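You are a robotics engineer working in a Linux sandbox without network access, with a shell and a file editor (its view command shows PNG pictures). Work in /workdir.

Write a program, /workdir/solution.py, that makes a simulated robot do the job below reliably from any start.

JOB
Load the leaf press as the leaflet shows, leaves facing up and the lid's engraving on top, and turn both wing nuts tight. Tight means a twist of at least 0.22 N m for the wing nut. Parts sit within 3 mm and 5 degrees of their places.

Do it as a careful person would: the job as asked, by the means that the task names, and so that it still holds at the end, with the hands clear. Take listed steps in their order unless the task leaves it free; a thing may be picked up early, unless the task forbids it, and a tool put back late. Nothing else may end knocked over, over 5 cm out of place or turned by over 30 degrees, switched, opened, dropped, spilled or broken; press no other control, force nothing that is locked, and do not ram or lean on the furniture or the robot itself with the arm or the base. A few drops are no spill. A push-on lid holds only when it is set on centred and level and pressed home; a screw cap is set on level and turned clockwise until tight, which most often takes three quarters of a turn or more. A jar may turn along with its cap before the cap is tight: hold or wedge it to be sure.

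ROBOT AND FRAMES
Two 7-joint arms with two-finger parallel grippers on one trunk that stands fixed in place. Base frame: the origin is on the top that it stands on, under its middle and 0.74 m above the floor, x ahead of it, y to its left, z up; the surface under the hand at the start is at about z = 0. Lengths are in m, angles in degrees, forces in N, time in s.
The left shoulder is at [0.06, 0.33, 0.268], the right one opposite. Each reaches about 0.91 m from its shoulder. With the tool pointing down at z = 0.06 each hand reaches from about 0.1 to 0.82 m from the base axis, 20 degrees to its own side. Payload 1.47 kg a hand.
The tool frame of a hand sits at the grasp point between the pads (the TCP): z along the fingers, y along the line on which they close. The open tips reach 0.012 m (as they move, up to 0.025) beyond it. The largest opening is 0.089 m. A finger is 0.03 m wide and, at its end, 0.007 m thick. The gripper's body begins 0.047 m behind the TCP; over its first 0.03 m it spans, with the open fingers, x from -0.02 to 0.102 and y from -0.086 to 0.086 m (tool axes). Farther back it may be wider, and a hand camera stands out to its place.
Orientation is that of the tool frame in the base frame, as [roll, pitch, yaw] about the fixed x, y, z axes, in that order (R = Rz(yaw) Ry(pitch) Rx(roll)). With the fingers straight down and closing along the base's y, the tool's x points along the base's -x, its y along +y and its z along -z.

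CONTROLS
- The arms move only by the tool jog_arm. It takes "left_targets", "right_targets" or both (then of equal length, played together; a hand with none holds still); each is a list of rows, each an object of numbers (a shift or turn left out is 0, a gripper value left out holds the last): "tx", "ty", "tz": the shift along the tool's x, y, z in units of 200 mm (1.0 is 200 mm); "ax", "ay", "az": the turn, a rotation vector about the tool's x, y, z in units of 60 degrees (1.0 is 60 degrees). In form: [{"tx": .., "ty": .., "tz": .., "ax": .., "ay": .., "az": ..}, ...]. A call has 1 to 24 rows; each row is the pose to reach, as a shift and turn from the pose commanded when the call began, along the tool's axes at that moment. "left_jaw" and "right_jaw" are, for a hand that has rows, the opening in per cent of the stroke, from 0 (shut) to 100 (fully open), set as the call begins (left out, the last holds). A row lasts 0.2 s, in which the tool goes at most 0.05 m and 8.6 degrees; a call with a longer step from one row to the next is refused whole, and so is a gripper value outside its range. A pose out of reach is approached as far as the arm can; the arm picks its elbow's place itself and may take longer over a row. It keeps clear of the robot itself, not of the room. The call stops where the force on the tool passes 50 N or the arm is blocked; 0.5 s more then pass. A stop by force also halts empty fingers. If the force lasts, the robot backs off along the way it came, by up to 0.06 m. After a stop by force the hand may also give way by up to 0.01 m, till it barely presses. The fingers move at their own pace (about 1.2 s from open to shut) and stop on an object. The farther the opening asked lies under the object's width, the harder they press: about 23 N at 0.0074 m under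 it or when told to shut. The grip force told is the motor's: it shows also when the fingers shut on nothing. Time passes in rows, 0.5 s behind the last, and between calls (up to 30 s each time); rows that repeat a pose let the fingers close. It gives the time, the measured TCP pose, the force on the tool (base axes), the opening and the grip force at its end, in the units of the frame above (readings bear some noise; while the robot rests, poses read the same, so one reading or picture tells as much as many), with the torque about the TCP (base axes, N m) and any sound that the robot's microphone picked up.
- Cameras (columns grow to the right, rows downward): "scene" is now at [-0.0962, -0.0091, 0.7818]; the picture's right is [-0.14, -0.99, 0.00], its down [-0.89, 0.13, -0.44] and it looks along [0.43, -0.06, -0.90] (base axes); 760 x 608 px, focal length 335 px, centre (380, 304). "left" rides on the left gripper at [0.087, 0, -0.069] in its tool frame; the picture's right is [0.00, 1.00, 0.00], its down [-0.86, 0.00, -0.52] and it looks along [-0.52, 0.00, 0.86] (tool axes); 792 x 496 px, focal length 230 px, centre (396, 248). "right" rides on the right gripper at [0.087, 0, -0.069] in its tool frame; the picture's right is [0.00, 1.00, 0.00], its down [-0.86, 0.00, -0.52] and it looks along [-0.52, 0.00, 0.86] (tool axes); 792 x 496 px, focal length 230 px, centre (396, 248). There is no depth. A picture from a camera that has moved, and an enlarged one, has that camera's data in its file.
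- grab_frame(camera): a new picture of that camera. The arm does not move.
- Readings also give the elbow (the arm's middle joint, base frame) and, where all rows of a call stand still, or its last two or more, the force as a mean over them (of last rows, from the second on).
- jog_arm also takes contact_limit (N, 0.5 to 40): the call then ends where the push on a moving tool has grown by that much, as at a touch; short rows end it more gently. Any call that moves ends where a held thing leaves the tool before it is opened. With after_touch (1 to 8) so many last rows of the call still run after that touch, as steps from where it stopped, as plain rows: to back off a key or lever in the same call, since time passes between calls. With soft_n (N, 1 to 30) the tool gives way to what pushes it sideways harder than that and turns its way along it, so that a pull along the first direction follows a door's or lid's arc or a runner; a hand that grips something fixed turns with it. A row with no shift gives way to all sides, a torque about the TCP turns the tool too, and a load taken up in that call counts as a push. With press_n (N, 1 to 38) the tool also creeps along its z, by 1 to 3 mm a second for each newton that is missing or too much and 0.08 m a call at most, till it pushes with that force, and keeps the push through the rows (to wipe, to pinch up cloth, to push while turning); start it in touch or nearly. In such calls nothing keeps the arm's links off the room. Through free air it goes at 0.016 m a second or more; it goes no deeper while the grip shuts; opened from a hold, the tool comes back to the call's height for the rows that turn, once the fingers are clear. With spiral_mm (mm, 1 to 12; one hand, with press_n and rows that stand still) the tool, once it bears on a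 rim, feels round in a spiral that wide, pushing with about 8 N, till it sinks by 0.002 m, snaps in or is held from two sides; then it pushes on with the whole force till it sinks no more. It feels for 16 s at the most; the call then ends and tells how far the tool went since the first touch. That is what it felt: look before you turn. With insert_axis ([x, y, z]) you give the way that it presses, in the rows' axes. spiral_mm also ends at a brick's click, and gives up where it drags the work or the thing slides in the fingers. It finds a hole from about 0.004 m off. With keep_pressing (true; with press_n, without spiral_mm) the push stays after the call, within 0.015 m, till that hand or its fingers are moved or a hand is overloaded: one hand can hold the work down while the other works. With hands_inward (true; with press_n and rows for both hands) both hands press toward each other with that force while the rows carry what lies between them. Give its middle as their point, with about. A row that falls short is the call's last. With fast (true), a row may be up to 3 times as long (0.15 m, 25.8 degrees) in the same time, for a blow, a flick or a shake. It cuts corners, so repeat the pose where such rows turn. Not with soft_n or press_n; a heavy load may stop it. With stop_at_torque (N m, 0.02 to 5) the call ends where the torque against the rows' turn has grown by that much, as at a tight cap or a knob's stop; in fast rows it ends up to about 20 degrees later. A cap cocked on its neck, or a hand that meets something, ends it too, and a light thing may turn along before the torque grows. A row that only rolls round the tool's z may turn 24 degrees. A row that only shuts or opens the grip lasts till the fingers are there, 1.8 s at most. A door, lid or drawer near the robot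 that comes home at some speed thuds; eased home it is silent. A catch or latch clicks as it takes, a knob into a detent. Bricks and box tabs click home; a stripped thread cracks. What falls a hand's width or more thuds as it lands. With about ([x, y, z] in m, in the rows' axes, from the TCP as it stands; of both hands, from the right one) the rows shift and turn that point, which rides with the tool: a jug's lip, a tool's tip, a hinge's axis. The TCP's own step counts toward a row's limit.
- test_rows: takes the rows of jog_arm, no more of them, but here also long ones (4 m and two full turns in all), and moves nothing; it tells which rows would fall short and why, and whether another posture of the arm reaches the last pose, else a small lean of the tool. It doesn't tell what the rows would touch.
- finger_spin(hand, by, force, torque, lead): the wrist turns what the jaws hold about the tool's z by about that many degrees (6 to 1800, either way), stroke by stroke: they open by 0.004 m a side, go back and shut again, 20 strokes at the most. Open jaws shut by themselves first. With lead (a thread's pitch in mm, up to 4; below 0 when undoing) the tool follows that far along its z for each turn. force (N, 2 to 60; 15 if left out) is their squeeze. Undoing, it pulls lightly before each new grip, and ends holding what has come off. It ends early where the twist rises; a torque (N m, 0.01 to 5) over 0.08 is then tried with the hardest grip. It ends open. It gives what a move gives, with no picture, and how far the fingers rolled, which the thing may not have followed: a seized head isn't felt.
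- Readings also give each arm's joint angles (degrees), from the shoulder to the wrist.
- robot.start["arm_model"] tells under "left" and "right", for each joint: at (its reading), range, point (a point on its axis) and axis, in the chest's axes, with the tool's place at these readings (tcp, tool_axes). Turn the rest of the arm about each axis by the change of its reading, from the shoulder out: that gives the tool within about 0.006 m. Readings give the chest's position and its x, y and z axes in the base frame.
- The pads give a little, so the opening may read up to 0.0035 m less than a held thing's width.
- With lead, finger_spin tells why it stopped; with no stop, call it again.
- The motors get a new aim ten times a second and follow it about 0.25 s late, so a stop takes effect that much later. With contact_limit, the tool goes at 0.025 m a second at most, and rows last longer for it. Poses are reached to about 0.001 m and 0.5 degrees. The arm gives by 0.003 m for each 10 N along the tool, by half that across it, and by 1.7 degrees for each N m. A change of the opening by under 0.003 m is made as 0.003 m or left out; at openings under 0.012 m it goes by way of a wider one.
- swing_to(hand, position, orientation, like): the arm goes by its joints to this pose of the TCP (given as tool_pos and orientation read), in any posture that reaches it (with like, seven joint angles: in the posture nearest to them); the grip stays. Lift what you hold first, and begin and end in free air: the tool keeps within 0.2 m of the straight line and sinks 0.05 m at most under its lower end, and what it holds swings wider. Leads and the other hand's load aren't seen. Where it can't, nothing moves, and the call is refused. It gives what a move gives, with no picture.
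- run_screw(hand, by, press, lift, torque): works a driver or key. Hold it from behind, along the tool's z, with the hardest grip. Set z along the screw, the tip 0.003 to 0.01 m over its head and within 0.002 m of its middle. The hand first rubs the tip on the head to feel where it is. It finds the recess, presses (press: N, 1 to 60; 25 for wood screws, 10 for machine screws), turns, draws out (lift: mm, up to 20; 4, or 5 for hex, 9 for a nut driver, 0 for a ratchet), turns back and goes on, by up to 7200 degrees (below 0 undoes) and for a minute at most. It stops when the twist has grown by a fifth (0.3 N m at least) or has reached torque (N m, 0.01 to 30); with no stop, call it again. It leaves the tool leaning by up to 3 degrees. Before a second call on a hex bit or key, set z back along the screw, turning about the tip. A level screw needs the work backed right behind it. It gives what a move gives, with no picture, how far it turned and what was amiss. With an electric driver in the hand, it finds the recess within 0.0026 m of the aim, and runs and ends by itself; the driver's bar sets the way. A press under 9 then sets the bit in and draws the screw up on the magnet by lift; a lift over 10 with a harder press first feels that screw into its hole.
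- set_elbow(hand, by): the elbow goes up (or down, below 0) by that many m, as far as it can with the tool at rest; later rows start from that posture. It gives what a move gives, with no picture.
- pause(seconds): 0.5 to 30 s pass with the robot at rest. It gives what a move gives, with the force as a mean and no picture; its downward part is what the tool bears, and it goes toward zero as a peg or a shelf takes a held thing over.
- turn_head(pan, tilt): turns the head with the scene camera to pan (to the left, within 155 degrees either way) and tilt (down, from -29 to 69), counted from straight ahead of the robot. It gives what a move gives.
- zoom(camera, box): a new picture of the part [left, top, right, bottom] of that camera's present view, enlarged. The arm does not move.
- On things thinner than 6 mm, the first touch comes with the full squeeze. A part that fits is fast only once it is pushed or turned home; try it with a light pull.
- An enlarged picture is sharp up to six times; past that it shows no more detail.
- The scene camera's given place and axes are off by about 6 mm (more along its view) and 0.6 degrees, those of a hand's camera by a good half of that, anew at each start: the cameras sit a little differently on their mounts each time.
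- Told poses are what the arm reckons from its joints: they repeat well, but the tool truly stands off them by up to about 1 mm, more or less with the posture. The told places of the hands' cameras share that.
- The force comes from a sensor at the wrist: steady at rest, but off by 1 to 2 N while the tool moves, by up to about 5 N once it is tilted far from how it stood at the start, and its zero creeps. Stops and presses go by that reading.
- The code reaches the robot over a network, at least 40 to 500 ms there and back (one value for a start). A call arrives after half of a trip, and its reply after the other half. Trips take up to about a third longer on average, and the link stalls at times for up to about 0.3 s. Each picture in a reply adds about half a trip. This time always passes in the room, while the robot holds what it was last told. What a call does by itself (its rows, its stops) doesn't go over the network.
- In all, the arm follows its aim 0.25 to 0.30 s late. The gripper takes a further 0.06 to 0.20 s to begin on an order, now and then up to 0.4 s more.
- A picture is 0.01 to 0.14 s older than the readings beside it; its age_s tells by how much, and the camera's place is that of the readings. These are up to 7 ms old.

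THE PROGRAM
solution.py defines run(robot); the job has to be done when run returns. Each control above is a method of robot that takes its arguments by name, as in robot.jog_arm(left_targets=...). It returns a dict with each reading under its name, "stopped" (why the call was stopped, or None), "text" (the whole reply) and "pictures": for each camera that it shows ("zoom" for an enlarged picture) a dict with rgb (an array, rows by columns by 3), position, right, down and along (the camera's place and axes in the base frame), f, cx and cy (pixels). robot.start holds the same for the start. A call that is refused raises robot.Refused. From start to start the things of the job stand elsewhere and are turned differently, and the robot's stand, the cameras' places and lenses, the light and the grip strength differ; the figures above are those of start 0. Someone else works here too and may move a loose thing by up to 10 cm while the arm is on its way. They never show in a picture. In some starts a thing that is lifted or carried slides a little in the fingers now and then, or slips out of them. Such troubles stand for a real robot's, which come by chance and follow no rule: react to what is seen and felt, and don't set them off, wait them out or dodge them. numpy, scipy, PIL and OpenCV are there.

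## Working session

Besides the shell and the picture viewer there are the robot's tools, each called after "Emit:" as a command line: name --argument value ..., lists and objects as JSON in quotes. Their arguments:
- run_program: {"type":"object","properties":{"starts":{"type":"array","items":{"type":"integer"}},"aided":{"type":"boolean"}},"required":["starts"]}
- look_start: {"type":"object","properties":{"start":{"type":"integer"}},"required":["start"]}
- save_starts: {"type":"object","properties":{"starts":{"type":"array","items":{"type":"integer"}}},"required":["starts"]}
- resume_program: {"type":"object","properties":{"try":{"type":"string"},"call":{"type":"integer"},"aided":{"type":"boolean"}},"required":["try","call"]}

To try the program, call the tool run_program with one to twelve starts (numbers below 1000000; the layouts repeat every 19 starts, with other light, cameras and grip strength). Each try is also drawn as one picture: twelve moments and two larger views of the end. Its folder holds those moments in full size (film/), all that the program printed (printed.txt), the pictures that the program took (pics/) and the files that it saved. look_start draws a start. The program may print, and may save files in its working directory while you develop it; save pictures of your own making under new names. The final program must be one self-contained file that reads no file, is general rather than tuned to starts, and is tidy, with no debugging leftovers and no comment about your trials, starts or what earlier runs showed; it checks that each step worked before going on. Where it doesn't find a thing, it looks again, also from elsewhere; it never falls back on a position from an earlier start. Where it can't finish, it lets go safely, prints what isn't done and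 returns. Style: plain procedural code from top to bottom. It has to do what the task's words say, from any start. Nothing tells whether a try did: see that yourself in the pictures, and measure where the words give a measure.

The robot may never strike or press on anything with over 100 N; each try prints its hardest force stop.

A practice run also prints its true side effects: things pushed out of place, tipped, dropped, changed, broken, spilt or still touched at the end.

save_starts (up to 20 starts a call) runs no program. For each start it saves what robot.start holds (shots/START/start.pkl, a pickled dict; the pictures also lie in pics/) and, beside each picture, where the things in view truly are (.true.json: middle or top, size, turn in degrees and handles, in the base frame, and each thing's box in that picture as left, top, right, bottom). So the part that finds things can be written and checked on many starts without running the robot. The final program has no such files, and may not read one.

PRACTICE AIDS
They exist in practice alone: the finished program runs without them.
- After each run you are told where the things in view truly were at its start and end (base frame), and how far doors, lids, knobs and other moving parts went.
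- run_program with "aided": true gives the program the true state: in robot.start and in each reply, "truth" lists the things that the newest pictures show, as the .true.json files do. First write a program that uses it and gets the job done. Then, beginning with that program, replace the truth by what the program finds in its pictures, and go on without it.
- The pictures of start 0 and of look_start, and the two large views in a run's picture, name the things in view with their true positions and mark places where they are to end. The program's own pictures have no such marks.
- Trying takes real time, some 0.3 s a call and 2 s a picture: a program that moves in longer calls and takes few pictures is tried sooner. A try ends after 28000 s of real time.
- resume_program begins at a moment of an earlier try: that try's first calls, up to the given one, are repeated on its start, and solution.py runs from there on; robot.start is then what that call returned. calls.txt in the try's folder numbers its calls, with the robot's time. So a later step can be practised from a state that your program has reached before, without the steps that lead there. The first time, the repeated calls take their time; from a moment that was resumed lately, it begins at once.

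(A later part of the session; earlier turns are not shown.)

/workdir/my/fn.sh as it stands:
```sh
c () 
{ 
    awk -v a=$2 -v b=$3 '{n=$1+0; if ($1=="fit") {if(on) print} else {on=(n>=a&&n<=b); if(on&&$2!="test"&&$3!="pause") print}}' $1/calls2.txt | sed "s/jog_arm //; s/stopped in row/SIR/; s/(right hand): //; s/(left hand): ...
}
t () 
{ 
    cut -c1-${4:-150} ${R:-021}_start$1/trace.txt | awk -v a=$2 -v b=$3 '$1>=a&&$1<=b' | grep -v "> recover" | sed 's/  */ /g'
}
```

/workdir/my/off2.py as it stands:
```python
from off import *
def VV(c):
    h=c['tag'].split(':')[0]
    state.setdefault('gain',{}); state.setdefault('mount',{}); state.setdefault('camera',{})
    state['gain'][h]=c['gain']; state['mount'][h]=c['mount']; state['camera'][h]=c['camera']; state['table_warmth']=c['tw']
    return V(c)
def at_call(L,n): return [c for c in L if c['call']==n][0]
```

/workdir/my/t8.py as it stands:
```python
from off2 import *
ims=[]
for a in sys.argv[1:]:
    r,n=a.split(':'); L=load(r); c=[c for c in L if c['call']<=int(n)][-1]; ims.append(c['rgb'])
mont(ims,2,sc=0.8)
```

Emit:
run_program --starts '[71,58,59,62,65,69,70,72,73,74,75,66]' --aided true

```text
start 71: the program ran to its end; ended at 1671 s after 1571 calls; force stops 0; side effects: none; picture: runs/040_start71/film.png
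truly, at the start (base frame, m): press base middle [0.339, -0.107, 0.041], turned -90.0 degrees; felt pad middle [0.425, 0.106, 0.024], turned -90.0 degrees; red leaf blotter middle [0.33, -0.319, 0.024], turned -90.0 degrees; yellow leaf blotter middle [0.229, 0.104, 0.024], turned -90.0 degrees; green leaf blotter middle [0.428, -0.318, 0.024], turned -90.0 degrees; felt pad middle [0.232, -0.32, 0.024], turned -90.0 degrees; press lid middle [0.327, 0.105, 0.027], turned -90.0 degrees; steel washer middle [0.234, -0.082, 0.02], turned -90.0 degrees; steel washer middle [0.234, -0.134, 0.02], turned -90.0 degrees; wing nut middle [0.465, -0.164, 0.016], turned 49.0 degrees; wing nut middle [0.171, -0.306, 0.008], turned -69.0 degrees; leaf press leaflet middle [0.614, -0.075, 0.133], turned -90.0 degrees; teal project board middle [0.329, -0.107, 0.011], turned -90.0 degrees; letter n block middle [0.4, 0.268, 0.021], turned -84.0 degrees; letter y block middle [0.325, 0.268, 0.021], turned -84.0 degrees
truly, at the end (base frame, m): press base middle [0.362, -0.109, 0.041], turned -100.0 degrees; felt pad middle [0.362, -0.109, 0.048], turned -100.0 degrees; red leaf blotter middle [0.362, -0.108, 0.032], turned -100.0 degrees; yellow leaf blotter middle [0.362, -0.108, 0.037], turned -100.0 degrees; green leaf blotter middle [0.362, -0.108, 0.042], turned -100.0 degrees; felt pad middle [0.361, -0.109, 0.027], turned -100.0 degrees; press lid middle [0.362, -0.109, 0.057], turned -100.0 degrees; steel washer middle [0.374, -0.04, 0.065], turned -94.0 degrees; wing nut middle [0.35, -0.178, 0.076], turned -18.0 degrees; wing nut middle [0.141, -0.315, 0.007], turned 2.0 degrees; laundry tub middle [0.282, -0.87, 0.043], turned -90.0 degrees; iron chase middle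 [0.335, 0.46, 0.023], turned -90.0 degrees; green leaf block middle [0.325, 0.33, 0.021], turned -84.0 degrees; locking bar middle [0.207, 0.46, 0.023], turned 0.0 degrees; thumb nut middle [0.25, 0.33, 0.017], turned 90.0 degrees; blue project board middle [0.325, 0.46, 0.005], turned -90.0 degrees
Trying again: the right arm was stopped: stopped in row 5 (right hand): the held thing left the tool; the commanded pose is now the measured one.
Trying again: the fingers missed the nut.
Trying again: there is no room to lay a wing nut down.
Trying again: the nut isn't where it was.
Trying again: the fingers don't get down round the nut.
Trying again: neither hand can get at a wing nut.
Trying again: neither hand can get at a wing nut.
Trying again: neither hand can get at a wing nut.
Stopped: neither hand can get at a wing nut. Not done: screw on the left wing nut.
DEV CAP

start 58: the program ran to its end; ended at 1427 s after 847 calls; force stops 0; side effects: none; picture: runs/040_start58/film.png
truly, at the start (base frame, m): press base middle [0.322, -0.189, 0.041], turned -89.0 degrees; felt pad middle [0.408, 0.024, 0.024], turned -89.0 degrees; red leaf blotter middle [0.314, -0.401, 0.024], turned -89.0 degrees; yellow leaf blotter middle [0.212, 0.022, 0.024], turned -89.0 degrees; green leaf blotter middle [0.412, -0.4, 0.024], turned -89.0 degrees; felt pad middle [0.216, -0.402, 0.024], turned -89.0 degrees; press lid middle [0.31, 0.023, 0.027], turned -89.0 degrees; steel washer middle [0.216, -0.164, 0.02], turned -89.0 degrees; steel washer middle [0.217, -0.216, 0.02], turned -89.0 degrees; wing nut middle [0.395, -0.165, 0.016], turned 127.0 degrees; wing nut middle [0.181, -0.278, 0.016], turned -25.0 degrees; leaf press leaflet middle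 [0.589, -0.23, 0.133], turned -88.0 degrees; teal project board middle [0.312, -0.189, 0.011], turned -89.0 degrees; letter n block middle [0.4, 0.168, 0.021], turned -84.0 degrees; letter y block middle [0.325, 0.168, 0.021], turned -84.0 degrees; letter o block middle [0.4, 0.23, 0.021], turned -95.0 degrees
truly, at the end (base frame, m): press base middle [0.343, -0.19, 0.041], turned -119.0 degrees; felt pad middle [0.344, -0.19, 0.048], turned -119.0 degrees; red leaf blotter middle [0.344, -0.189, 0.032], turned 61.0 degrees; yellow leaf blotter middle [0.344, -0.189, 0.037], turned -119.0 degrees; green leaf blotter middle [0.343, -0.189, 0.042], turned 62.0 degrees; felt pad middle [0.344, -0.189, 0.027], turned 61.0 degrees; press lid middle [0.344, -0.19, 0.057], turned -119.0 degrees; steel washer middle [0.378, -0.129, 0.065], turned -90.0 degrees; wing nut middle [0.31, -0.251, 0.076], turned -32.0 degrees; wing nut middle [0.377, -0.128, 0.076], turned -14.0 degrees; letter a block middle [0.325, 0.49, 0.021], turned -90.0 degrees; iron chase middle [0.335, 0.36, 0.023], turned -90.0 degrees; thumb nut middle [0.25, 0.49, 0.017], turned 90.0 degrees; laundry tub middle [0.282, -0.97, 0.043], turned -90.0 degrees; locking bar middle [0.207, 0.36, 0.023], turned 0.0 degrees; blue project board middle [0.325, 0.36, 0.005], turned -90.0 degrees
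Trying again: the right arm was stopped: stopped in row 5 (right hand): the held thing left the tool; the commanded pose is now the measured one.
The leaf press is loaded and both wing nuts are tight.

start 59: the program ran to its end; ended at 1533 s after 974 calls; force stops 0; side effects: none; picture: runs/040_start59/film.png
truly, at the start (base frame, m): press base middle [0.117, -0.138, 0.032], turned 80.0 degrees; felt pad middle [0.423, 0.137, 0.024], turned -90.0 degrees; red leaf blotter middle [0.325, -0.287, 0.024], turned -90.0 degrees; yellow leaf blotter middle [0.227, 0.137, 0.024], turned -90.0 degrees; green leaf blotter middle [0.423, -0.287, 0.024], turned -90.0 degrees; felt pad middle [0.227, -0.287, 0.024], turned -90.0 degrees; press lid middle [0.325, 0.137, 0.027], turned -90.0 degrees; steel washer middle [0.23, -0.049, 0.02], turned -90.0 degrees; steel washer middle [0.23, -0.101, 0.02], turned -90.0 degrees; wing nut middle [0.466, 0.015, 0.016], turned -177.0 degrees; wing nut middle [0.483, -0.061, 0.008], turned 15.0 degrees; leaf press leaflet middle [0.614, -0.075, 0.133], turned -90.0 degrees; teal project board middle [0.325, -0.075, 0.011], turned -90.0 degrees; letter n block middle [0.4, 0.268, 0.021], turned -84.0 degrees; letter y block middle [0.325, 0.268, 0.021], turned -84.0 degrees
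truly, at the end (base frame, m): press base middle [0.351, -0.074, 0.041], turned 79.0 degrees; felt pad middle [0.351, -0.074, 0.048], turned -101.0 degrees; red leaf blotter middle [0.351, -0.073, 0.032], turned -101.0 degrees; yellow leaf blotter middle [0.351, -0.074, 0.037], turned -101.0 degrees; green leaf blotter middle [0.351, -0.074, 0.042], turned -101.0 degrees; felt pad middle [0.351, -0.074, 0.027], turned -101.0 degrees; press lid middle [0.351, -0.074, 0.057], turned -101.0 degrees; steel washer middle [0.338, -0.142, 0.065], turned -71.0 degrees; steel washer middle [0.365, -0.006, 0.065], turned -99.0 degrees; wing nut middle [0.364, -0.005, 0.076], turned -3.0 degrees; wing nut middle [0.337, -0.143, 0.076], turned -20.0 degrees; laundry tub middle [0.282, -0.87, 0.043], turned -90.0 degrees; iron chase middle [0.335, 0.46, 0.023], turned -90.0 degrees; green leaf block middle [0.325, 0.33, 0.021], turned -84.0 degrees; locking bar middle [0.207, 0.46, 0.023], turned 0.0 degrees; thumb nut middle [0.25, 0.33, 0.017], turned 90.0 degrees
Trying again: the left arm was stopped: stopped in row 1 (left hand): the held thing left the tool; the commanded pose is now the measured one.
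Trying again: the fingers missed the nut.
Trying again: the right hand met something on its way down.
The leaf press is loaded and both wing nuts are tight.

start 62: the program ran to its end; ended at 1530 s after 822 calls; force stops 0; side effects: none; picture: runs/040_start62/film.png
truly, at the start (base frame, m): press base middle [0.321, -0.209, 0.041], turned -97.0 degrees; felt pad middle [0.435, -0.009, 0.024], turned -97.0 degrees; red leaf blotter middle [0.285, -0.418, 0.024], turned -97.0 degrees; yellow leaf blotter middle [0.241, 0.015, 0.024], turned -97.0 degrees; green leaf blotter middle [0.382, -0.43, 0.024], turned -97.0 degrees; felt pad middle [0.188, -0.406, 0.024], turned -97.0 degrees; press lid middle [0.338, 0.003, 0.027], turned -97.0 degrees; steel washer middle [0.22, -0.17, 0.02], turned -97.0 degrees; steel washer middle [0.214, -0.221, 0.02], turned -97.0 degrees; wing nut middle [0.255, -0.117, 0.016], turned 113.0 degrees; wing nut middle [0.474, -0.167, 0.008], turned -172.0 degrees; leaf press leaflet middle [0.618, -0.196, 0.133], turned -89.0 degrees; letter n block middle [0.4, 0.168, 0.021], turned -84.0 degrees; letter y block middle [0.325, 0.168, 0.021], turned -84.0 degrees; teal project board middle [0.312, -0.207, 0.011], turned -97.0 degrees; letter o block middle [0.4, 0.23, 0.021], turned -95.0 degrees
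truly, at the end (base frame, m): press base middle [0.328, -0.211, 0.041], turned -106.0 degrees; felt pad middle [0.328, -0.211, 0.048], turned -106.0 degrees; red leaf blotter middle [0.329, -0.211, 0.032], turned 74.0 degrees; yellow leaf blotter middle [0.329, -0.212, 0.037], turned -106.0 degrees; green leaf blotter middle [0.329, -0.211, 0.042], turned 74.0 degrees; felt pad middle [0.329, -0.211, 0.027], turned -106.0 degrees; press lid middle [0.328, -0.212, 0.057], turned -106.0 degrees; steel washer middle [0.347, -0.145, 0.065], turned -68.0 degrees; wing nut middle [0.309, -0.278, 0.076], turned -29.0 degrees; wing nut middle [0.348, -0.144, 0.076], turned -15.0 degrees; letter a block middle [0.325, 0.49, 0.021], turned -90.0 degrees; iron chase middle [0.335, 0.36, 0.023], turned -90.0 degrees; thumb nut middle [0.25, 0.49, 0.017], turned 90.0 degrees; locking bar middle [0.207, 0.36, 0.023], turned 0.0 degrees; laundry tub middle [0.282, -0.97, 0.043], turned -90.0 degrees; blue project board middle [0.325, 0.36, 0.005], turned -90.0 degrees
The leaf press is loaded and both wing nuts are tight.

start 65: the program ran to its end; ended at 1499 s after 773 calls; force stops 0; side effects: none; picture: runs/040_start65/film.png
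truly, at the start (base frame, m): press base middle [0.363, -0.123, 0.041], turned -98.0 degrees; felt pad middle [0.405, 0.087, 0.024], turned -86.0 degrees; red leaf blotter middle [0.336, -0.343, 0.024], turned -86.0 degrees; yellow leaf blotter middle [0.21, 0.074, 0.024], turned -86.0 degrees; green leaf blotter middle [0.434, -0.336, 0.024], turned -86.0 degrees; felt pad middle [0.238, -0.349, 0.024], turned -86.0 degrees; press lid middle [0.307, 0.08, 0.027], turned -86.0 degrees; steel washer middle [0.225, -0.112, 0.02], turned -86.0 degrees; steel washer middle [0.229, -0.164, 0.02], turned -86.0 degrees; wing nut middle [0.168, -0.214, 0.01], turned -30.0 degrees; wing nut middle [0.467, -0.165, 0.015], turned -115.0 degrees; leaf press leaflet middle [0.61, -0.067, 0.133], turned -91.0 degrees; teal project board middle [0.322, -0.131, 0.011], turned -86.0 degrees; letter n block middle [0.4, 0.268, 0.021], turned -84.0 degrees; letter y block middle [0.325, 0.268, 0.021], turned -84.0 degrees; letter o block middle [0.4, 0.33, 0.021], turned -95.0 degrees
truly, at the end (base frame, m): press base middle [0.374, -0.127, 0.041], turned -114.0 degrees; felt pad middle [0.374, -0.127, 0.048], turned -114.0 degrees; red leaf blotter middle [0.374, -0.127, 0.032], turned 66.0 degrees; yellow leaf blotter middle [0.374, -0.127, 0.037], turned -114.0 degrees; green leaf blotter middle [0.373, -0.127, 0.042], turned 66.0 degrees; felt pad middle [0.374, -0.127, 0.027], turned 66.0 degrees; press lid middle [0.374, -0.127, 0.057], turned -114.0 degrees; steel washer middle [0.402, -0.064, 0.065], turned -107.0 degrees; laundry tub middle [0.282, -0.87, 0.043], turned -90.0 degrees; iron chase middle [0.335, 0.46, 0.023], turned -90.0 degrees; green leaf block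 middle [0.325, 0.33, 0.021], turned -84.0 degrees; locking bar middle [0.207, 0.46, 0.023], turned 0.0 degrees; thumb nut middle [0.25, 0.33, 0.017], turned 90.0 degrees; blue project board middle [0.325, 0.46, 0.005], turned -90.0 degrees; letter o block middle [0.4, 0.33, 0.021], turned -95.0 degrees; letter y block middle [0.325, 0.268, 0.021], turned -84.0 degrees
The leaf press is loaded and both wing nuts are tight.

start 69: the program ran to its end; ended at 1319 s after 800 calls; force stops 0; side effects: none; picture: runs/040_start69/film.png
truly, at the start (base frame, m): press base middle [0.404, -0.135, 0.041], turned -22.0 degrees; felt pad middle [0.433, 0.115, 0.024], turned -90.0 degrees; red leaf blotter middle [0.333, -0.309, 0.024], turned -90.0 degrees; yellow leaf blotter middle [0.237, 0.116, 0.024], turned -90.0 degrees; green leaf blotter middle [0.431, -0.309, 0.024], turned -90.0 degrees; felt pad middle [0.235, -0.308, 0.024], turned -90.0 degrees; press lid middle [0.335, 0.115, 0.027], turned -90.0 degrees; steel washer middle [0.239, -0.07, 0.02], turned -90.0 degrees; steel washer middle [0.239, -0.122, 0.02], turned -90.0 degrees; wing nut middle [0.148, -0.063, 0.007], turned 174.0 degrees; wing nut middle [0.139, -0.16, 0.007], turned -35.0 degrees; leaf press leaflet middle [0.614, -0.12, 0.133], turned -90.0 degrees; teal project board middle [0.334, -0.097, 0.011], turned -90.0 degrees; letter n block middle [0.4, 0.268, 0.021], turned -84.0 degrees; letter y block middle [0.325, 0.268, 0.021], turned -84.0 degrees
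truly, at the end (base frame, m): press base middle [0.366, -0.097, 0.041], turned -110.0 degrees; felt pad middle [0.366, -0.098, 0.048], turned -110.0 degrees; red leaf blotter middle [0.366, -0.097, 0.032], turned -110.0 degrees; yellow leaf blotter middle [0.366, -0.098, 0.037], turned -110.0 degrees; green leaf blotter middle [0.366, -0.098, 0.042], turned -110.0 degrees; felt pad middle [0.366, -0.097, 0.027], turned -110.0 degrees; press lid middle [0.367, -0.098, 0.057], turned -110.0 degrees; steel washer middle [0.39, -0.032, 0.065], turned -103.0 degrees; wing nut middle [0.342, -0.163, 0.076], turned -22.0 degrees; wing nut middle [0.39, -0.032, 0.076], turned -7.0 degrees; laundry tub middle [0.282, -0.87, 0.043], turned -90.0 degrees; iron chase middle [0.335, 0.46, 0.023], turned -90.0 degrees; green leaf block middle [0.325, 0.33, 0.021], turned -84.0 degrees; locking bar middle [0.207, 0.46, 0.023], turned 0.0 degrees; thumb nut middle [0.25, 0.33, 0.017], turned 90.0 degrees; blue project board middle [0.325, 0.46, 0.005], turned -90.0 degrees
The leaf press is loaded and both wing nuts are tight.

start 70: the program ran to its end; ended at 1595 s after 933 calls; force stops 0; side effects: none; picture: runs/040_start70/film.png
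truly, at the start (base frame, m): press base middle [0.401, -0.124, 0.041], turned 46.0 degrees; felt pad middle [0.431, 0.098, 0.024], turned -90.0 degrees; red leaf blotter middle [0.335, -0.326, 0.024], turned -90.0 degrees; yellow leaf blotter middle [0.235, 0.097, 0.024], turned -90.0 degrees; green leaf blotter middle [0.433, -0.326, 0.024], turned -90.0 degrees; felt pad middle [0.237, -0.327, 0.024], turned -90.0 degrees; press lid middle [0.333, 0.098, 0.027], turned -90.0 degrees; steel washer middle [0.239, -0.089, 0.02], turned -90.0 degrees; steel washer middle [0.239, -0.141, 0.02], turned -90.0 degrees; wing nut middle [0.154, -0.022, 0.007], turned 114.0 degrees; wing nut middle [0.152, -0.272, 0.007], turned -108.0 degrees; leaf press leaflet middle [0.613, -0.044, 0.133], turned -88.0 degrees; teal project board middle [0.334, -0.114, 0.011], turned -90.0 degrees; letter n block middle [0.4, 0.268, 0.021], turned -84.0 degrees; letter y block middle [0.325, 0.268, 0.021], turned -84.0 degrees
truly, at the end (base frame, m): press base middle [0.36, -0.113, 0.041], turned 80.0 degrees; felt pad middle [0.359, -0.113, 0.048], turned -100.0 degrees; red leaf blotter middle [0.36, -0.113, 0.032], turned -100.0 degrees; yellow leaf blotter middle [0.36, -0.114, 0.037], turned -100.0 degrees; green leaf blotter middle [0.36, -0.112, 0.042], turned -100.0 degrees; felt pad middle [0.36, -0.113, 0.027], turned -100.0 degrees; press lid middle [0.359, -0.113, 0.057], turned -100.0 degrees; steel washer middle [0.347, -0.181, 0.065], turned -70.0 degrees; steel washer middle [0.372, -0.045, 0.065], turned -93.0 degrees; wing nut middle [0.372, -0.044, 0.076], turned -10.0 degrees; wing nut middle [0.347, -0.182, 0.076], turned -23.0 degrees; laundry tub middle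 [0.282, -0.87, 0.043], turned -90.0 degrees; iron chase middle [0.335, 0.46, 0.023], turned -90.0 degrees; green leaf block middle [0.325, 0.33, 0.021], turned -84.0 degrees; locking bar middle [0.207, 0.46, 0.023], turned 0.0 degrees; thumb nut middle [0.25, 0.33, 0.017], turned 90.0 degrees
Trying again: the fingers missed the nut.
Trying again: the nut isn't where it was.
The leaf press is loaded and both wing nuts are tight.

start 72: the program ran to its end; ended at 1519 s after 954 calls; force stops 0; side effects: none; picture: runs/040_start72/film.png
truly, at the start (base frame, m): press base middle [0.376, -0.162, 0.041], turned -172.0 degrees; felt pad middle [0.437, 0.09, 0.024], turned -96.0 degrees; red leaf blotter middle [0.293, -0.32, 0.024], turned -96.0 degrees; yellow leaf blotter middle [0.242, 0.112, 0.024], turned -96.0 degrees; green leaf blotter middle [0.39, -0.331, 0.024], turned -96.0 degrees; felt pad middle [0.196, -0.309, 0.024], turned -96.0 degrees; press lid middle [0.34, 0.101, 0.027], turned -96.0 degrees; steel washer middle [0.225, -0.073, 0.02], turned -96.0 degrees; steel washer middle [0.219, -0.125, 0.02], turned -96.0 degrees; wing nut middle [0.375, -0.015, 0.016], turned -20.0 degrees; wing nut middle [0.365, -0.049, 0.016], turned 178.0 degrees; leaf press leaflet middle [0.62, -0.091, 0.133], turned -89.0 degrees; teal project board middle [0.316, -0.109, 0.011], turned -96.0 degrees; letter n block middle [0.4, 0.268, 0.021], turned -84.0 degrees; letter y block middle [0.325, 0.268, 0.021], turned -84.0 degrees; letter o block middle [0.4, 0.33, 0.021], turned -95.0 degrees
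truly, at the end (base frame, m): press base middle [0.306, -0.106, 0.041], turned -108.0 degrees; felt pad middle [0.306, -0.106, 0.048], turned -107.0 degrees; red leaf blotter middle [0.306, -0.106, 0.032], turned -108.0 degrees; yellow leaf blotter middle [0.306, -0.106, 0.037], turned -108.0 degrees; green leaf blotter middle [0.306, -0.106, 0.042], turned -107.0 degrees; felt pad middle [0.306, -0.106, 0.027], turned -108.0 degrees; press lid middle [0.306, -0.107, 0.057], turned -107.0 degrees; steel washer middle [0.327, -0.04, 0.064], turned -82.0 degrees; wing nut middle [0.285, -0.173, 0.076], turned -28.0 degrees; wing nut middle [0.327, -0.04, 0.076], turned -12.0 degrees; laundry tub middle [0.282, -0.87, 0.043], turned -90.0 degrees; iron chase middle [0.335, 0.46, 0.023], turned -90.0 degrees; green leaf block middle [0.325, 0.33, 0.021], turned -84.0 degrees; locking bar middle [0.207, 0.46, 0.023], turned 0.0 degrees; thumb nut middle [0.25, 0.33, 0.017], turned 90.0 degrees; blue project board middle [0.325, 0.46, 0.005], turned -90.0 degrees
Trying again: the right arm was stopped: stopped in row 4 (right hand): the held thing left the tool; the commanded pose is now the measured one.
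The leaf press is loaded and both wing nuts are tight.

start 73: the program ran to its end; ended at 1455 s after 939 calls; force stops 0; side effects: none; picture: runs/040_start73/film.png
truly, at the start (base frame, m): press base middle [0.121, -0.133, 0.032], turned 85.0 degrees; felt pad middle [0.423, 0.137, 0.024], turned -90.0 degrees; red leaf blotter middle [0.325, -0.287, 0.024], turned -90.0 degrees; yellow leaf blotter middle [0.227, 0.137, 0.024], turned -90.0 degrees; green leaf blotter middle [0.423, -0.287, 0.024], turned -90.0 degrees; felt pad middle [0.227, -0.287, 0.024], turned -90.0 degrees; press lid middle [0.325, 0.137, 0.027], turned -90.0 degrees; steel washer middle [0.23, -0.049, 0.02], turned -90.0 degrees; steel washer middle [0.23, -0.101, 0.02], turned -90.0 degrees; wing nut middle [0.491, -0.195, 0.006], turned 70.0 degrees; wing nut middle [0.392, -0.108, 0.016], turned 24.0 degrees; leaf press leaflet middle [0.614, -0.075, 0.133], turned -90.0 degrees; teal project board middle [0.325, -0.075, 0.011], turned -90.0 degrees; letter n block middle [0.4, 0.268, 0.021], turned -84.0 degrees; letter y block middle [0.325, 0.268, 0.021], turned -84.0 degrees; letter h block middle [0.25, 0.268, 0.021], turned -95.0 degrees
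truly, at the end (base frame, m): press base middle [0.318, -0.072, 0.041], turned 80.0 degrees; felt pad middle [0.318, -0.072, 0.048], turned -100.0 degrees; red leaf blotter middle [0.319, -0.072, 0.032], turned 80.0 degrees; yellow leaf blotter middle [0.319, -0.072, 0.037], turned -100.0 degrees; green leaf blotter middle [0.319, -0.072, 0.042], turned -100.0 degrees; felt pad middle [0.318, -0.072, 0.027], turned -100.0 degrees; press lid middle [0.318, -0.072, 0.057], turned -100.0 degrees; steel washer middle [0.33, -0.003, 0.065], turned -49.0 degrees; wing nut middle [0.33, -0.003, 0.076], turned -9.0 degrees; laundry tub middle [0.282, -0.87, 0.043], turned -90.0 degrees; iron chase middle [0.335, 0.46, 0.023], turned -90.0 degrees; green leaf block middle [0.325, 0.33, 0.021], turned -84.0 degrees; locking bar middle [0.207, 0.46, 0.023], turned 0.0 degrees; thumb nut middle [0.25, 0.33, 0.017], turned 90.0 degrees; blue project board middle [0.325, 0.46, 0.005], turned -90.0 degrees; letter o block middle [0.4, 0.33, 0.021], turned -95.0 degrees
Trying again: the left arm was stopped: stopped in row 5 (left hand): the held thing left the tool; the commanded pose is now the measured one.
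Trying again: the nut isn't where it was.
Trying again: the nut isn't where it was.
The leaf press is loaded and both wing nuts are tight.

start 74: the program ran to its end; ended at 1479 s after 857 calls; force stops 0; side effects: none; picture: runs/040_start74/film.png
truly, at the start (base frame, m): press base middle [0.4, -0.261, 0.041], turned -45.0 degrees; felt pad middle [0.443, -0.07, 0.024], turned -89.0 degrees; red leaf blotter middle [0.349, -0.495, 0.024], turned -89.0 degrees; yellow leaf blotter middle [0.247, -0.072, 0.024], turned -89.0 degrees; green leaf blotter middle [0.447, -0.494, 0.024], turned -89.0 degrees; felt pad middle [0.251, -0.496, 0.024], turned -89.0 degrees; press lid middle [0.345, -0.071, 0.027], turned -89.0 degrees; steel washer middle [0.252, -0.258, 0.02], turned -89.0 degrees; steel washer middle [0.252, -0.31, 0.02], turned -89.0 degrees; wing nut middle [0.144, -0.451, 0.007], turned 143.0 degrees; wing nut middle [0.143, -0.515, 0.007], turned -30.0 degrees; letter n block middle [0.4, 0.068, 0.021], turned -84.0 degrees; letter y block middle [0.325, 0.068, 0.021], turned -84.0 degrees; letter o block middle [0.4, 0.13, 0.021], turned -95.0 degrees; green leaf block middle [0.325, 0.13, 0.021], turned -84.0 degrees; letter h block middle [0.25, 0.068, 0.021], turned -95.0 degrees
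truly, at the end (base frame, m): press base middle [0.368, -0.284, 0.041], turned -99.0 degrees; felt pad middle [0.368, -0.284, 0.048], turned -99.0 degrees; red leaf blotter middle [0.369, -0.284, 0.032], turned 81.0 degrees; yellow leaf blotter middle [0.369, -0.284, 0.037], turned -99.0 degrees; green leaf blotter middle [0.369, -0.284, 0.042], turned 81.0 degrees; felt pad middle [0.369, -0.284, 0.027], turned 81.0 degrees; press lid middle [0.368, -0.284, 0.057], turned -99.0 degrees; steel washer middle [0.358, -0.354, 0.065], turned 147.0 degrees; steel washer middle [0.379, -0.215, 0.065], turned -66.0 degrees; wing nut middle [0.357, -0.353, 0.076], turned 35.0 degrees; wing nut middle [0.379, -0.215, 0.076], turned -17.0 degrees; letter a block middle [0.325, 0.39, 0.021], turned -90.0 degrees; thumb nut middle [0.25, 0.39, 0.017], turned 90.0 degrees; letter k block middle [0.4, 0.39, 0.021], turned -95.0 degrees; iron chase middle [0.335, 0.26, 0.023], turned -90.0 degrees; locking bar middle [0.207, 0.26, 0.023], turned 0.0 degrees
The leaf press is loaded and both wing nuts are tight.

start 75: the program ran to its end; ended at 1474 s after 907 calls; force stops 0; side effects: none; picture: runs/040_start75/film.png
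truly, at the start (base frame, m): press base middle [0.35, -0.153, 0.041], turned 152.0 degrees; felt pad middle [0.383, 0.034, 0.024], turned -91.0 degrees; red leaf blotter middle [0.277, -0.388, 0.024], turned -91.0 degrees; yellow leaf blotter middle [0.187, 0.037, 0.024], turned -91.0 degrees; green leaf blotter middle [0.375, -0.39, 0.024], turned -91.0 degrees; felt pad middle [0.179, -0.386, 0.024], turned -91.0 degrees; press lid middle [0.285, 0.036, 0.027], turned -91.0 degrees; steel washer middle [0.187, -0.149, 0.02], turned -91.0 degrees; steel washer middle [0.186, -0.201, 0.02], turned -91.0 degrees; wing nut middle [0.309, -0.26, 0.016], turned -66.0 degrees; wing nut middle [0.109, -0.231, 0.007], turned -140.0 degrees; leaf press leaflet middle [0.561, -0.141, 0.133], turned -89.0 degrees; teal project board middle [0.281, -0.176, 0.011], turned -91.0 degrees; letter n block middle [0.35, 0.218, 0.021], turned -84.0 degrees; letter y block middle [0.275, 0.218, 0.021], turned -84.0 degrees; letter o block middle [0.35, 0.28, 0.021], turned -95.0 degrees
truly, at the end (base frame, m): press base middle [0.303, -0.176, 0.041], turned 78.0 degrees; felt pad middle [0.303, -0.176, 0.048], turned -102.0 degrees; red leaf blotter middle [0.303, -0.175, 0.032], turned 78.0 degrees; yellow leaf blotter middle [0.304, -0.176, 0.037], turned -102.0 degrees; green leaf blotter middle [0.303, -0.176, 0.042], turned 78.0 degrees; felt pad middle [0.303, -0.176, 0.027], turned -102.0 degrees; press lid middle [0.303, -0.176, 0.057], turned -102.0 degrees; steel washer middle [0.317, -0.108, 0.065], turned -69.0 degrees; wing nut middle [0.288, -0.244, 0.076], turned 148.0 degrees; wing nut middle [0.317, -0.107, 0.076], turned -18.0 degrees; laundry tub middle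 [0.232, -0.92, 0.043], turned -90.0 degrees; iron chase middle [0.285, 0.41, 0.023], turned -90.0 degrees; blue project board middle [0.275, 0.41, 0.005], turned -90.0 degrees; letter a block middle [0.275, 0.54, 0.021], turned -90.0 degrees; letter k block middle [0.35, 0.54, 0.021], turned -95.0 degrees; green leaf block middle [0.275, 0.28, 0.021], turned -84.0 degrees
Trying again: the fingers missed the felt.
The leaf press is loaded and both wing nuts are tight.

start 66: the program ran to its end; ended at 1408 s after 881 calls; force stops 0; side effects: none; picture: runs/040_start66/film.png
truly, at the start (base frame, m): press base middle [0.361, -0.146, 0.041], turned 178.0 degrees; felt pad middle [0.423, 0.087, 0.024], turned -90.0 degrees; red leaf blotter middle [0.325, -0.337, 0.024], turned -90.0 degrees; yellow leaf blotter middle [0.227, 0.087, 0.024], turned -90.0 degrees; green leaf blotter middle [0.423, -0.337, 0.024], turned -90.0 degrees; felt pad middle [0.227, -0.337, 0.024], turned -90.0 degrees; press lid middle [0.325, 0.087, 0.027], turned -90.0 degrees; steel washer middle [0.23, -0.099, 0.02], turned -90.0 degrees; steel washer middle [0.23, -0.151, 0.02], turned -90.0 degrees; wing nut middle [0.151, 0.045, 0.007], turned -4.0 degrees; wing nut middle [0.486, -0.114, 0.007], turned 118.0 degrees; leaf press leaflet middle [0.614, -0.125, 0.133], turned -90.0 degrees; letter n block middle [0.4, 0.218, 0.021], turned -84.0 degrees; teal project board middle [0.325, -0.125, 0.011], turned -90.0 degrees; letter y block middle [0.325, 0.218, 0.021], turned -84.0 degrees; letter o block middle [0.4, 0.28, 0.021], turned -95.0 degrees
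truly, at the end (base frame, m): press base middle [0.35, -0.126, 0.041], turned -101.0 degrees; felt pad middle [0.351, -0.126, 0.048], turned -101.0 degrees; red leaf blotter middle [0.35, -0.126, 0.032], turned 79.0 degrees; yellow leaf blotter middle [0.351, -0.126, 0.037], turned -101.0 degrees; green leaf blotter middle [0.351, -0.126, 0.042], turned 79.0 degrees; felt pad middle [0.351, -0.127, 0.027], turned -101.0 degrees; press lid middle [0.351, -0.126, 0.057], turned -101.0 degrees; steel washer middle [0.363, -0.058, 0.065], turned -94.0 degrees; wing nut middle [0.363, -0.057, 0.076], turned -9.0 degrees; wing nut middle [0.337, -0.195, 0.076], turned -23.0 degrees; laundry tub middle [0.282, -0.92, 0.043], turned -90.0 degrees; iron chase middle [0.335, 0.41, 0.023], turned -90.0 degrees; locking bar middle [0.207, 0.41, 0.023], turned 0.0 degrees; blue project board middle [0.325, 0.41, 0.005], turned -90.0 degrees; letter a block middle [0.325, 0.54, 0.021], turned -90.0 degrees; thumb nut middle [0.25, 0.54, 0.017], turned 90.0 degrees
The leaf press is loaded and both wing nuts are tight.
```

```bash
cd /workdir/runs; . ../my/fn.sh; R=040; f(){ grep -v "find_bolt\|measure_held\|slip_over\|= examine . base\|= fit_nut"; }; n=$(grep -n "load_nut 1" 040_start71/trace.txt | head -1 | awk '{print $2}'); t 71 0 9999 140 | sed -n '/load_nut 1/,$p' | f | head -70
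```

```text
 774 1223.4 > load_nut 1
 779 1227.0 > fetch_nut left
 791 1242.8 = examine l nut [ 168.8 -304.1 5.3] yaw -62.1 lean 117.0 | err [-0.2 0.9] yaw 2.9 tilt 131 z [-0.004, 0.019]
 791 1242.8 > stand_up nut
 791 1242.8 = stand_up False
 791 1242.8 > move_nut nut
 798 1261.4 !! pick the fingers missed the nut
 804 1273.6 > load_nut 1
 809 1279.0 > fetch_nut left
 822 1295.8 = examine l nut [ 162.7 -312. 6.6] yaw -9.6 lean 90.0 | err [-0.3 0. ] yaw -0.6 tilt 90 z [-0.003, 0.017]
 822 1295.8 > tip_over left nut
 822 1295.8 = tip_over False
 822 1295.8 > move_nut nut
 838 1316.2 = pick l nut [-11.9 0. 22.2] yaw -0 lean 47 o 0.0092 g 28.0
 868 1316.2 = first_in_reach left none of 78
 868 1316.2 !! move_nut there is no room to lay a wing nut down
 885 1346.5 > load_nut 1
 890 1352.0 > fetch_nut left
 902 1368.6 !! examine the nut isn't where it was
 905 1378.0 > load_nut 1
 910 1383.4 > take_nut_on_bolt left 1
 914 1388.0 = find_wings None
 914 1388.0 > fetch_nut left
 924 1399.2 = sightings nut [149, -312, 12]:232.83 [135, -409, 12]:106.56 [136, -383, 12]:104.48 [165, -401, 12]:101.23 [98, -420, 12]:9
 939 1426.8 = examine ? nut [ 141. -315. 6.6] yaw 3.6 lean 90.0 | err [ 0. -0.] yaw 1.6 tilt 90 z [-0.005, 0.018]
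 951 1446.5 = examine l nut [ 141. -314.9 6.6] yaw 4.0 lean 90.0 | err [0. 0.1] yaw 2.0 tilt 90 z [-0.005, 0.018]
 951 1446.5 > tip_over left nut
 951 1446.5 = tip_over False
 951 1446.5 > move_nut nut
 955 1446.5 = first_in_reach left none of 6
 961 1455.5 = first_in_reach right none of 6
1014 1455.5 = first_in_reach left none of 66
1023 1474.5 !! pick the fingers don't get down round the nut
1028 1483.8 > load_nut 1
1033 1489.2 > fetch_nut left
1045 1507.6 = examine l nut [ 141. -315. 6.6] yaw 4.8 lean 90.0 | err [ 0. -0.] yaw 2.8 tilt 90 z [-0.005, 0.018]
1045 1507.6 > tip_over left nut
1045 1507.6 = tip_over False
1045 1507.6 > move_nut nut
1048 1507.6 = first_in_reach left none of 5
1053 1516.7 = first_in_reach right none of 5
1108 1516.7 = first_in_reach left none of 66
1163 1516.7 = first_in_reach right none of 66
1163 1516.7 !! move_nut neither hand can get at a wing nut
1163 1516.7 > load_nut 1
1168 1535.8 > fetch_nut left
1180 1554.3 = examine l nut [ 141.4 -315. 6.6] yaw 3.8 lean 90.0 | err [0.4 0. ] yaw 1.8 tilt 90 z [-0.005, 0.018]
1180 1554.3 > tip_over left nut
1180 1554.3 = tip_over False
1180 1554.3 > move_nut nut
1184 1554.3 = first_in_reach left none of 6
1190 1563.2 = first_in_reach right none of 6
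1245 1563.2 = first_in_reach left none of 68
1300 1563.2 = first_in_reach right none of 68
1300 1563.2 !! move_nut neither hand can get at a wing nut
1300 1563.2 > load_nut 1
1305 1582.5 > fetch_nut left
1317 1601.0 = examine l nut [ 141. -315. 6.6] yaw 4.3 lean 90.0 | err [-0. 0.] yaw 2.3 tilt 90 z [-0.005, 0.018]
1317 1601.0 > tip_over left nut
1317 1601.0 = tip_over False
1317 1601.0 > move_nut nut
1321 1601.0 = first_in_reach left none of 6
1327 1609.8 = first_in_reach right none of 6
1380 1609.8 = first_in_reach left none of 65
1433 1609.8 = first_in_reach right none of 65
1433 1609.8 !! move_nut neither hand can get at a wing nut
1433 1609.8 > load_nut 1
1438 1628.2 > fetch_nut left
1451 1647.9 = examine l nut [ 141. -315. 6.6] yaw 4.7 lean 90.0 | err [0. 0.] yaw 2.7 tilt 90 z [-0.005, 0.018]
1451 1647.9 > tip_over left nut
```

```bash
cd /workdir/runs; . ../my/fn.sh; R=040; f(){ grep -v "find_bolt\|measure_held\|slip_over\|= examine . base\|= fit_nut"; }; for s in 59 70 73 75; do echo == $s; t $s 0 9999 140 | f | grep -B4 -A1 '!!' | grep -v "^--" | tail -22; done
```

```text
== 59
 301 445.3 > load_layer 5
 307 457.1 = examine ? felt [423.4 136.6 27. ] yaw 89.9 lean 0.0 | err [ 0.4 -0.4] yaw -0.1 tilt 0 z [0.021, 0.027]
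 325 481.1 = pick l felt [ 0.1 -0. 16.1] yaw 90 lean 0 o 0.0499 g 2.2
 326 481.8 STOP stopped in row 1 (left hand): the held thing left the tool; the commanded pose is now the measured one
 326 481.8 !! load_layer the left arm was stopped: stopped in row 1 (left hand): the held thing left the tool; the commanded pose is now 
 338 502.3 > load_layer 5
 495 703.1 = examine l nut [482.9 -61.5 7.5] yaw 16.0 lean 94.2 | err [-1.1 -0.5] yaw 1.0 tilt 94 z [-0.005, 0.021]
 495 703.1 > tip_over left nut
 495 703.1 = tip_over False
 495 703.1 > move_nut nut
 506 729.8 !! pick the fingers missed the nut
 512 741.0 > load_nut 0
 530 759.3 = examine l nut [483.2 -66.1 7.4] yaw -56.3 lean 82.8 | err [ 0.2 -0.1] yaw 0.7 tilt 84 z [-0.006, 0.021]
 530 759.3 > tip_over left nut
 530 759.3 = tip_over False
 530 759.3 > move_nut nut
 536 778.2 !! pick the right hand met something on its way down
 542 789.4 > load_nut 0
== 70
 444 690.5 = examine l nut [154.5 -21.8 6.6] yaw 114.7 lean 90.0 | err [0.5 0.2] yaw 0.7 tilt 90 z [0.0, 0.014]
 444 690.5 > tip_over left nut
 444 690.5 = tip_over False
 444 690.5 > move_nut nut
 456 721.5 !! pick the fingers missed the nut
 462 733.8 > load_nut 0
 468 739.6 > fetch_nut left
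 480 754.4 !! examine the nut isn't where it was
 482 760.4 > load_nut 0
== 73
 417 605.4 = washer_in_view [2. 0. 0.]
 417 605.4 = examine l washer [ 230.1 -100.4 22. ] yaw 0.0 lean 0.0 | err [0.1 0.6] yaw -90.0 tilt 0 z [0.018, 0.022]
 424 617.0 = pick l washer [ 0.3 -0. 20.8] yaw -240 lean 0 o 0.0203 g 25.8
 426 618.3 STOP stopped in row 5 (left hand): the held thing left the tool; the commanded pose is now the measured one
 426 618.3 !! load_washer the left arm was stopped: stopped in row 5 (left hand): the held thing left the tool; the commanded pose is now
 429 624.9 > load_washer 1
 680 1035.4 = tighten True
 682 1038.5 = run_down {0: np.float64(2206.3057595995574)}
 682 1038.5 > load_nut 1
 687 1042.0 > fetch_nut left
 699 1053.1 !! examine the nut isn't where it was
 702 1061.7 > load_nut 1
 747 1117.4 > move_nut nut
 756 1141.6 = pick r nut [11.9 -0. 26.3] yaw -7 lean 12 o 0.0125 g 25.6
 757 1141.6 = first_in_reach right cost 0.2 crowd 0.0 of 106
 757 1141.6 = low_carry 0.140
 779 1175.2 !! examine the nut isn't where it was
 781 1181.2 > load_nut 1
== 75
 305 474.8 > load_layer 5
 315 494.5 = examine ? felt [383.2 34.2 27. ] yaw 89.0 lean 0.0 | err [0.2 0.2] yaw -0.0 tilt 0 z [0.021, 0.027]
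 328 511.0 = leaning_fits 3 views
 336 528.7 STOP stopped in row 1 (left hand): the held thing left the tool; the commanded pose is now the measured one
 339 532.3 !! pick the fingers missed the felt
 344 543.8 > load_layer 5
```

```bash
cd /workdir/runs; . ../my/fn.sh; c 040_start71 792 799;  c 040_start71 833 885 | head -30; awk '$1>=839&&$1<=868&&$2=="test"' 040_start71/calls2.txt | cut -c1-170 | sed 's/^[0-9]* //' | sort | uniq -c | sort -rn | head -6;  awk '$1>=1046&&$1<=1163&&$2=="test"' 040_start71/calls2.txt | cut -c1-150 | sed 's/^[0-9]* //; s/[0-9.]\+/N/g' | sort | uniq -c | sort -rn | head; c 040_start71 1015 1024; cd ../my; python t8.py 040_start71:791 040_start71:822 040_start71:951 040_start71:947
```

```text
793 1249.8 left n19 {'left_jaw': 49} [190.2,-292.1,130.5] [-167.3,-30.0,178.1] F[0.7,0.6,0.2] T0.04 o0.0428 g0.0 J[30,52,54,86,-9,56,-103]  
794 1254.3 left n3 {cl: 6} [178.2,-298.0,38.8] [-166.9,-30.2,177.9] F[0.8,0.5,0.3] T0.02 o0.0428 g0.0 J[34,60,50,87,-12,47,-105]  
795 1256.7 left n9 {cl: 3} [173.6,-300.1,32.6] [-166.9,-30.2,177.9] F[0.9,0.4,1.5] T0.01 o0.0428 g0.0 J[34,61,49,87,-12,46,-105]  
796 1258.4 left n1 {'left_jaw': 0} [175.9,-300.3,35.1] [-166.8,-30.1,177.9] F[2.1,2.2,5.0] T0.0 o0.0 g21.7 J[34,60,50,87,-12,46,-105]  
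798 1261.4 left n1 {'left_jaw': 49} [176.1,-299.6,34.6] [-166.8,-30.1,177.9] F[0.8,0.3,0.2] T0.01 o0.0439 g0.0 J[34,60,50,87,-12,46,-105]  
799 1262.3 left n1 {'left_jaw': 49} [176.1,-299.6,34.6] [-166.8,-30.1,177.9] F[0.8,0.3,0.2] T0.0 o0.0439 g0.0 J[34,60,50,87,-12,46,-105]  
833 1304.7 left n22 {'left_jaw': 37} [193.7,-305.8,130.3] [-167.2,-45.2,170.5] F[0.9,0.4,0.4] T0.04 o0.0328 g0.0 J[38,65,51,62,0,77,-114]  
834 1309.5 left n3 {cl: 6} [177.1,-306.9,36.6] [-167.2,-44.7,170.4] F[1.0,0.2,0.3] T0.02 o0.0328 g0.0 J[39,72,49,65,-2,68,-118]  
835 1311.1 left n5 {} [176.6,-308.1,36.6] [-166.6,-45.3,169.9] F[0.8,0.3,0.2] T0.04 o0.0328 g0.1 J[39,72,49,65,-1,68,-118]  
836 1313.6 left n9 {cl: 3} [170.9,-309.1,30.8] [-166.5,-45.2,170.0] F[1.9,0.2,2.2] T0.03 o0.0328 g0.0 J[40,72,49,65,-1,67,-118]  
837 1315.0 left n1 {'left_jaw': 0} [170.4,-309.4,30.4] [-166.6,-45.2,170.0] F[0.9,1.1,1.3] T0.03 o0.0092 g27.9 J[40,72,49,65,-1,67,-118]  
869 1320.9 left n5 {} [170.4,-309.1,34.5] [-166.6,-45.2,170.0] F[0.8,0.3,0.2] T0.03 o0.0092 g28.1 J[40,72,49,66,-1,67,-118]  
870 1321.7 left n5 {} [170.4,-309.2,34.5] [-166.6,-45.2,170.0] F[0.8,0.3,0.2] T0.03 o0.0092 g28.3 J[40,72,49,66,-1,67,-118]  
871 1323.2 set_elbow left n0 {} [170.3,-309.2,34.6] [-166.4,-45.1,169.9] F[0.7,0.4,0.2] T0.04 o0.0092 g28.2 J[61,61,9,64,38,74,-135]  
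872 1324.9 left n5 {} [210.2,-310.0,129.7] [-167.1,-45.1,170.5] F[0.7,0.5,0.1] T0.06 o0.0092 g27.5 J[57,58,10,54,35,86,-128]  
873 1326.4 left n4 {} [170.9,-308.7,130.0] [-166.5,-45.2,170.1] F[0.8,0.4,0.2] T0.03 o0.0092 g28.0 J[59,52,12,65,36,80,-129]  
874 1328.5 left n3 {cl: 6} [170.8,-309.2,96.2] [-166.5,-45.2,170.1] F[0.7,0.3,0.2] T0.03 o0.0092 g28.1 J[60,55,10,65,38,78,-132]  
875 1329.9 left n15 {cl: 3} [170.8,-309.2,96.2] [-166.5,-45.2,170.1] F[0.7,0.4,0.2] T0.03 o0.0092 g28.0 J[60,55,10,65,38,78,-132]  
876 1331.0 left n24 {cl: 3} [170.8,-309.2,96.2] [-166.5,-45.2,170.1] F[0.6,0.4,0.3] T0.04 o0.0092 g27.6 J[60,55,10,65,38,78,-132]  
877 1332.0 left n2 {} [170.8,-309.2,96.1] [-166.5,-45.2,170.1] F[0.7,0.4,0.3] T0.03 o0.0092 g28.0 J[60,55,10,65,38,78,-132]  
878 1333.3 left n1 {'left_jaw': 37} [170.8,-309.2,96.1] [-166.5,-45.2,170.1] F[0.7,0.3,0.4] T0.03 o0.0337 g0.0 J[60,55,10,65,38,78,-132]  
879 1334.5 left n3 {} [191.9,-306.0,117.2] [-166.5,-45.2,170.1] F[0.7,0.5,0.4] T0.06 o0.0337 g0.2 J[58,55,10,62,37,82,-131]  
880 1335.4 left n1 {'left_jaw': 37} [191.8,-306.0,116.9] [-166.5,-45.2,170.1] F[0.8,0.4,0.4] T0.04 o0.0337 g0.0 J[58,55,10,62,37,82,-131]  
881 1336.7 left n3 {} [214.1,-302.8,137.4] [-166.5,-45.2,170.1] F[0.7,0.3,0.4] T0.03 o0.0337 g0.0 J[57,56,10,57,36,86,-130]  
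882 1338.0 left n3 {} [214.0,-302.8,149.7] [-166.5,-45.2,170.1] F[0.7,0.2,0.5] T0.02 o0.0337 g0.0 J[56,55,10,56,36,87,-129]  
883 1343.4 left n24 {} [342.7,368.4,319.5] [180.0,-0.4,-99.5] F[0.8,-0.2,0.0] T0.0 o0.0337 g0.1 J[41,-48,-32,134,-23,90,-81]  
884 1345.3 left n6 {} [299.7,419.1,339.9] [179.8,0.5,-90.0] F[0.6,-0.2,0.1] T0.0 o0.0337 g0.0 J[33,-55,-30,133,-24,97,-79]  
885 1346.5 swing_to left n0 {} [299.9,420.1,340.0] [179.8,0.0,-90.0] F[0.7,-0.3,0.1] T0.0 o0.0337 g0.1 J[14,-48,-21,134,-16,92,-91]  
     20 test left left hand would fall short: row 1 (row 1: the arm would meet the robot's body; short by 0.095 m and 0.0 degrees; another posture of the arm reaches the last
      3 test left left hand would fall short: row 1, 8 (row 1: the arm would meet the robot's body; short by 0.095 m and 0.0 degrees; another posture of the arm reaches the l
      3 test left left hand would fall short: row 1, 2 (row 1: the arm would meet the robot's body; short by 0.095 m and 0.0 degrees; another posture of the arm reaches the l
      2 test left left hand would fall short: row 1, 12, 13 (row 1: the arm would meet the robot's body; short by 0.095 m and 0.0 degrees; no clear posture reaches the last p
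      1 test left left hand would fall short: row 1, 9 (row 1: the arm would meet the robot's body; short by 0.095 m and 0.0 degrees; another posture of the arm reaches the l
      1 test left left hand would fall short: row 1, 19, 20 (row 1: the arm would meet the robot's body; short by 0.095 m and 0.0 degrees; no clear posture reaches the last p
     53 test right right hand would fall short: row N, N (row N: the arm would meet the robot's body; short by N m and N degrees; no clear posture 
     33 test left left hand would fall short: row N, N (row N: the arm would meet the robot's body; short by N m and N degrees; no clear posture re
     12 test left left hand would fall short: row N, N (row N: the arm would meet the other arm; short by N m and N degrees; no clear posture reach
      3 test left left hand would fall short: row N (row N: the arm would meet the robot's body; short by N m and N degrees; no clear posture reach
      2 test right right hand would fall short: row N, N (row N: the arm would meet the robot's body; short by N m and N degrees; no clear posture r
      2 test right right hand would fall short: row N, N (row N: the arm would meet the robot's body; short by N m and N degrees; no clear posture
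      2 test left left hand would fall short: row N, N, N, N, N (row N: the arm would meet the other arm; short by N m and N degrees; no cle
      2 test left left hand would fall short: row N, N (row N: the arm would meet the robot's body; short by N m and N degrees; no clear posture rea
      2 test left left hand would fall short: row N, N (row N: the arm is stretched; short by N m and N degrees; no clear posture reaches the last
      1 test right right hand would fall short: row N, N (row N: the arm would meet the robot's body; short by N m and N degrees; no clear posture re
1016 1467.7 right n22 {'right_jaw': 33} [166.2,-312.8,131.0] [180.0,24.1,3.5] F[0.2,-0.8,0.8] T0.01 o0.0301 g0.1 J[7,-52,-1,172,1,84,3]  
1017 1469.3 right n3 {cl: 6} [164.8,-312.5,108.2] [180.0,24.1,3.6] F[0.1,-1.0,0.9] T0.01 o0.0301 g0.1 J[7,-49,0,174,1,79,3]  
1018 1470.1 right n6 {} [164.8,-312.5,108.2] [180.0,24.1,3.6] F[0.2,-1.0,0.9] T0.0 o0.0301 g0.0 J[7,-49,0,174,1,79,3]  
1019 1471.0 right n6 {} [164.8,-312.5,108.2] [180.0,24.1,3.6] F[0.0,-1.0,0.9] T0.0 o0.0301 g0.1 J[7,-49,0,174,1,79,3]  
1020 1471.8 right n6 {} [164.8,-312.5,108.2] [180.0,24.1,3.6] F[0.2,-1.0,1.0] T0.0 o0.0301 g0.1 J[7,-49,0,174,1,79,3]  
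1021 1472.7 right n6 {} [164.8,-312.5,108.2] [180.0,24.1,3.6] F[0.0,-1.0,1.0] T0.0 o0.0301 g0.1 J[7,-49,0,174,1,79,3]  
1022 1473.5 right n6 {} [164.8,-312.5,108.2] [180.0,24.1,3.6] F[0.1,-1.0,0.9] T-0.01 o0.0301 g0.1 J[7,-49,0,174,1,79,3]  
1023 1474.5 right n24 {cl: 3} [164.8,-312.5,108.2] [180.0,24.1,3.6] F[0.1,-1.0,0.9] T0.0 o0.0301 g0.1 J[7,-49,0,174,1,79,3]  
1024 1475.3 right n1 {'right_jaw': 33} [164.8,-312.5,108.2] [180.0,24.1,3.6] F[0.1,-1.0,0.9] T0.0 o0.0301 g0.0 J[7,-49,0,174,1,79,3]  
```

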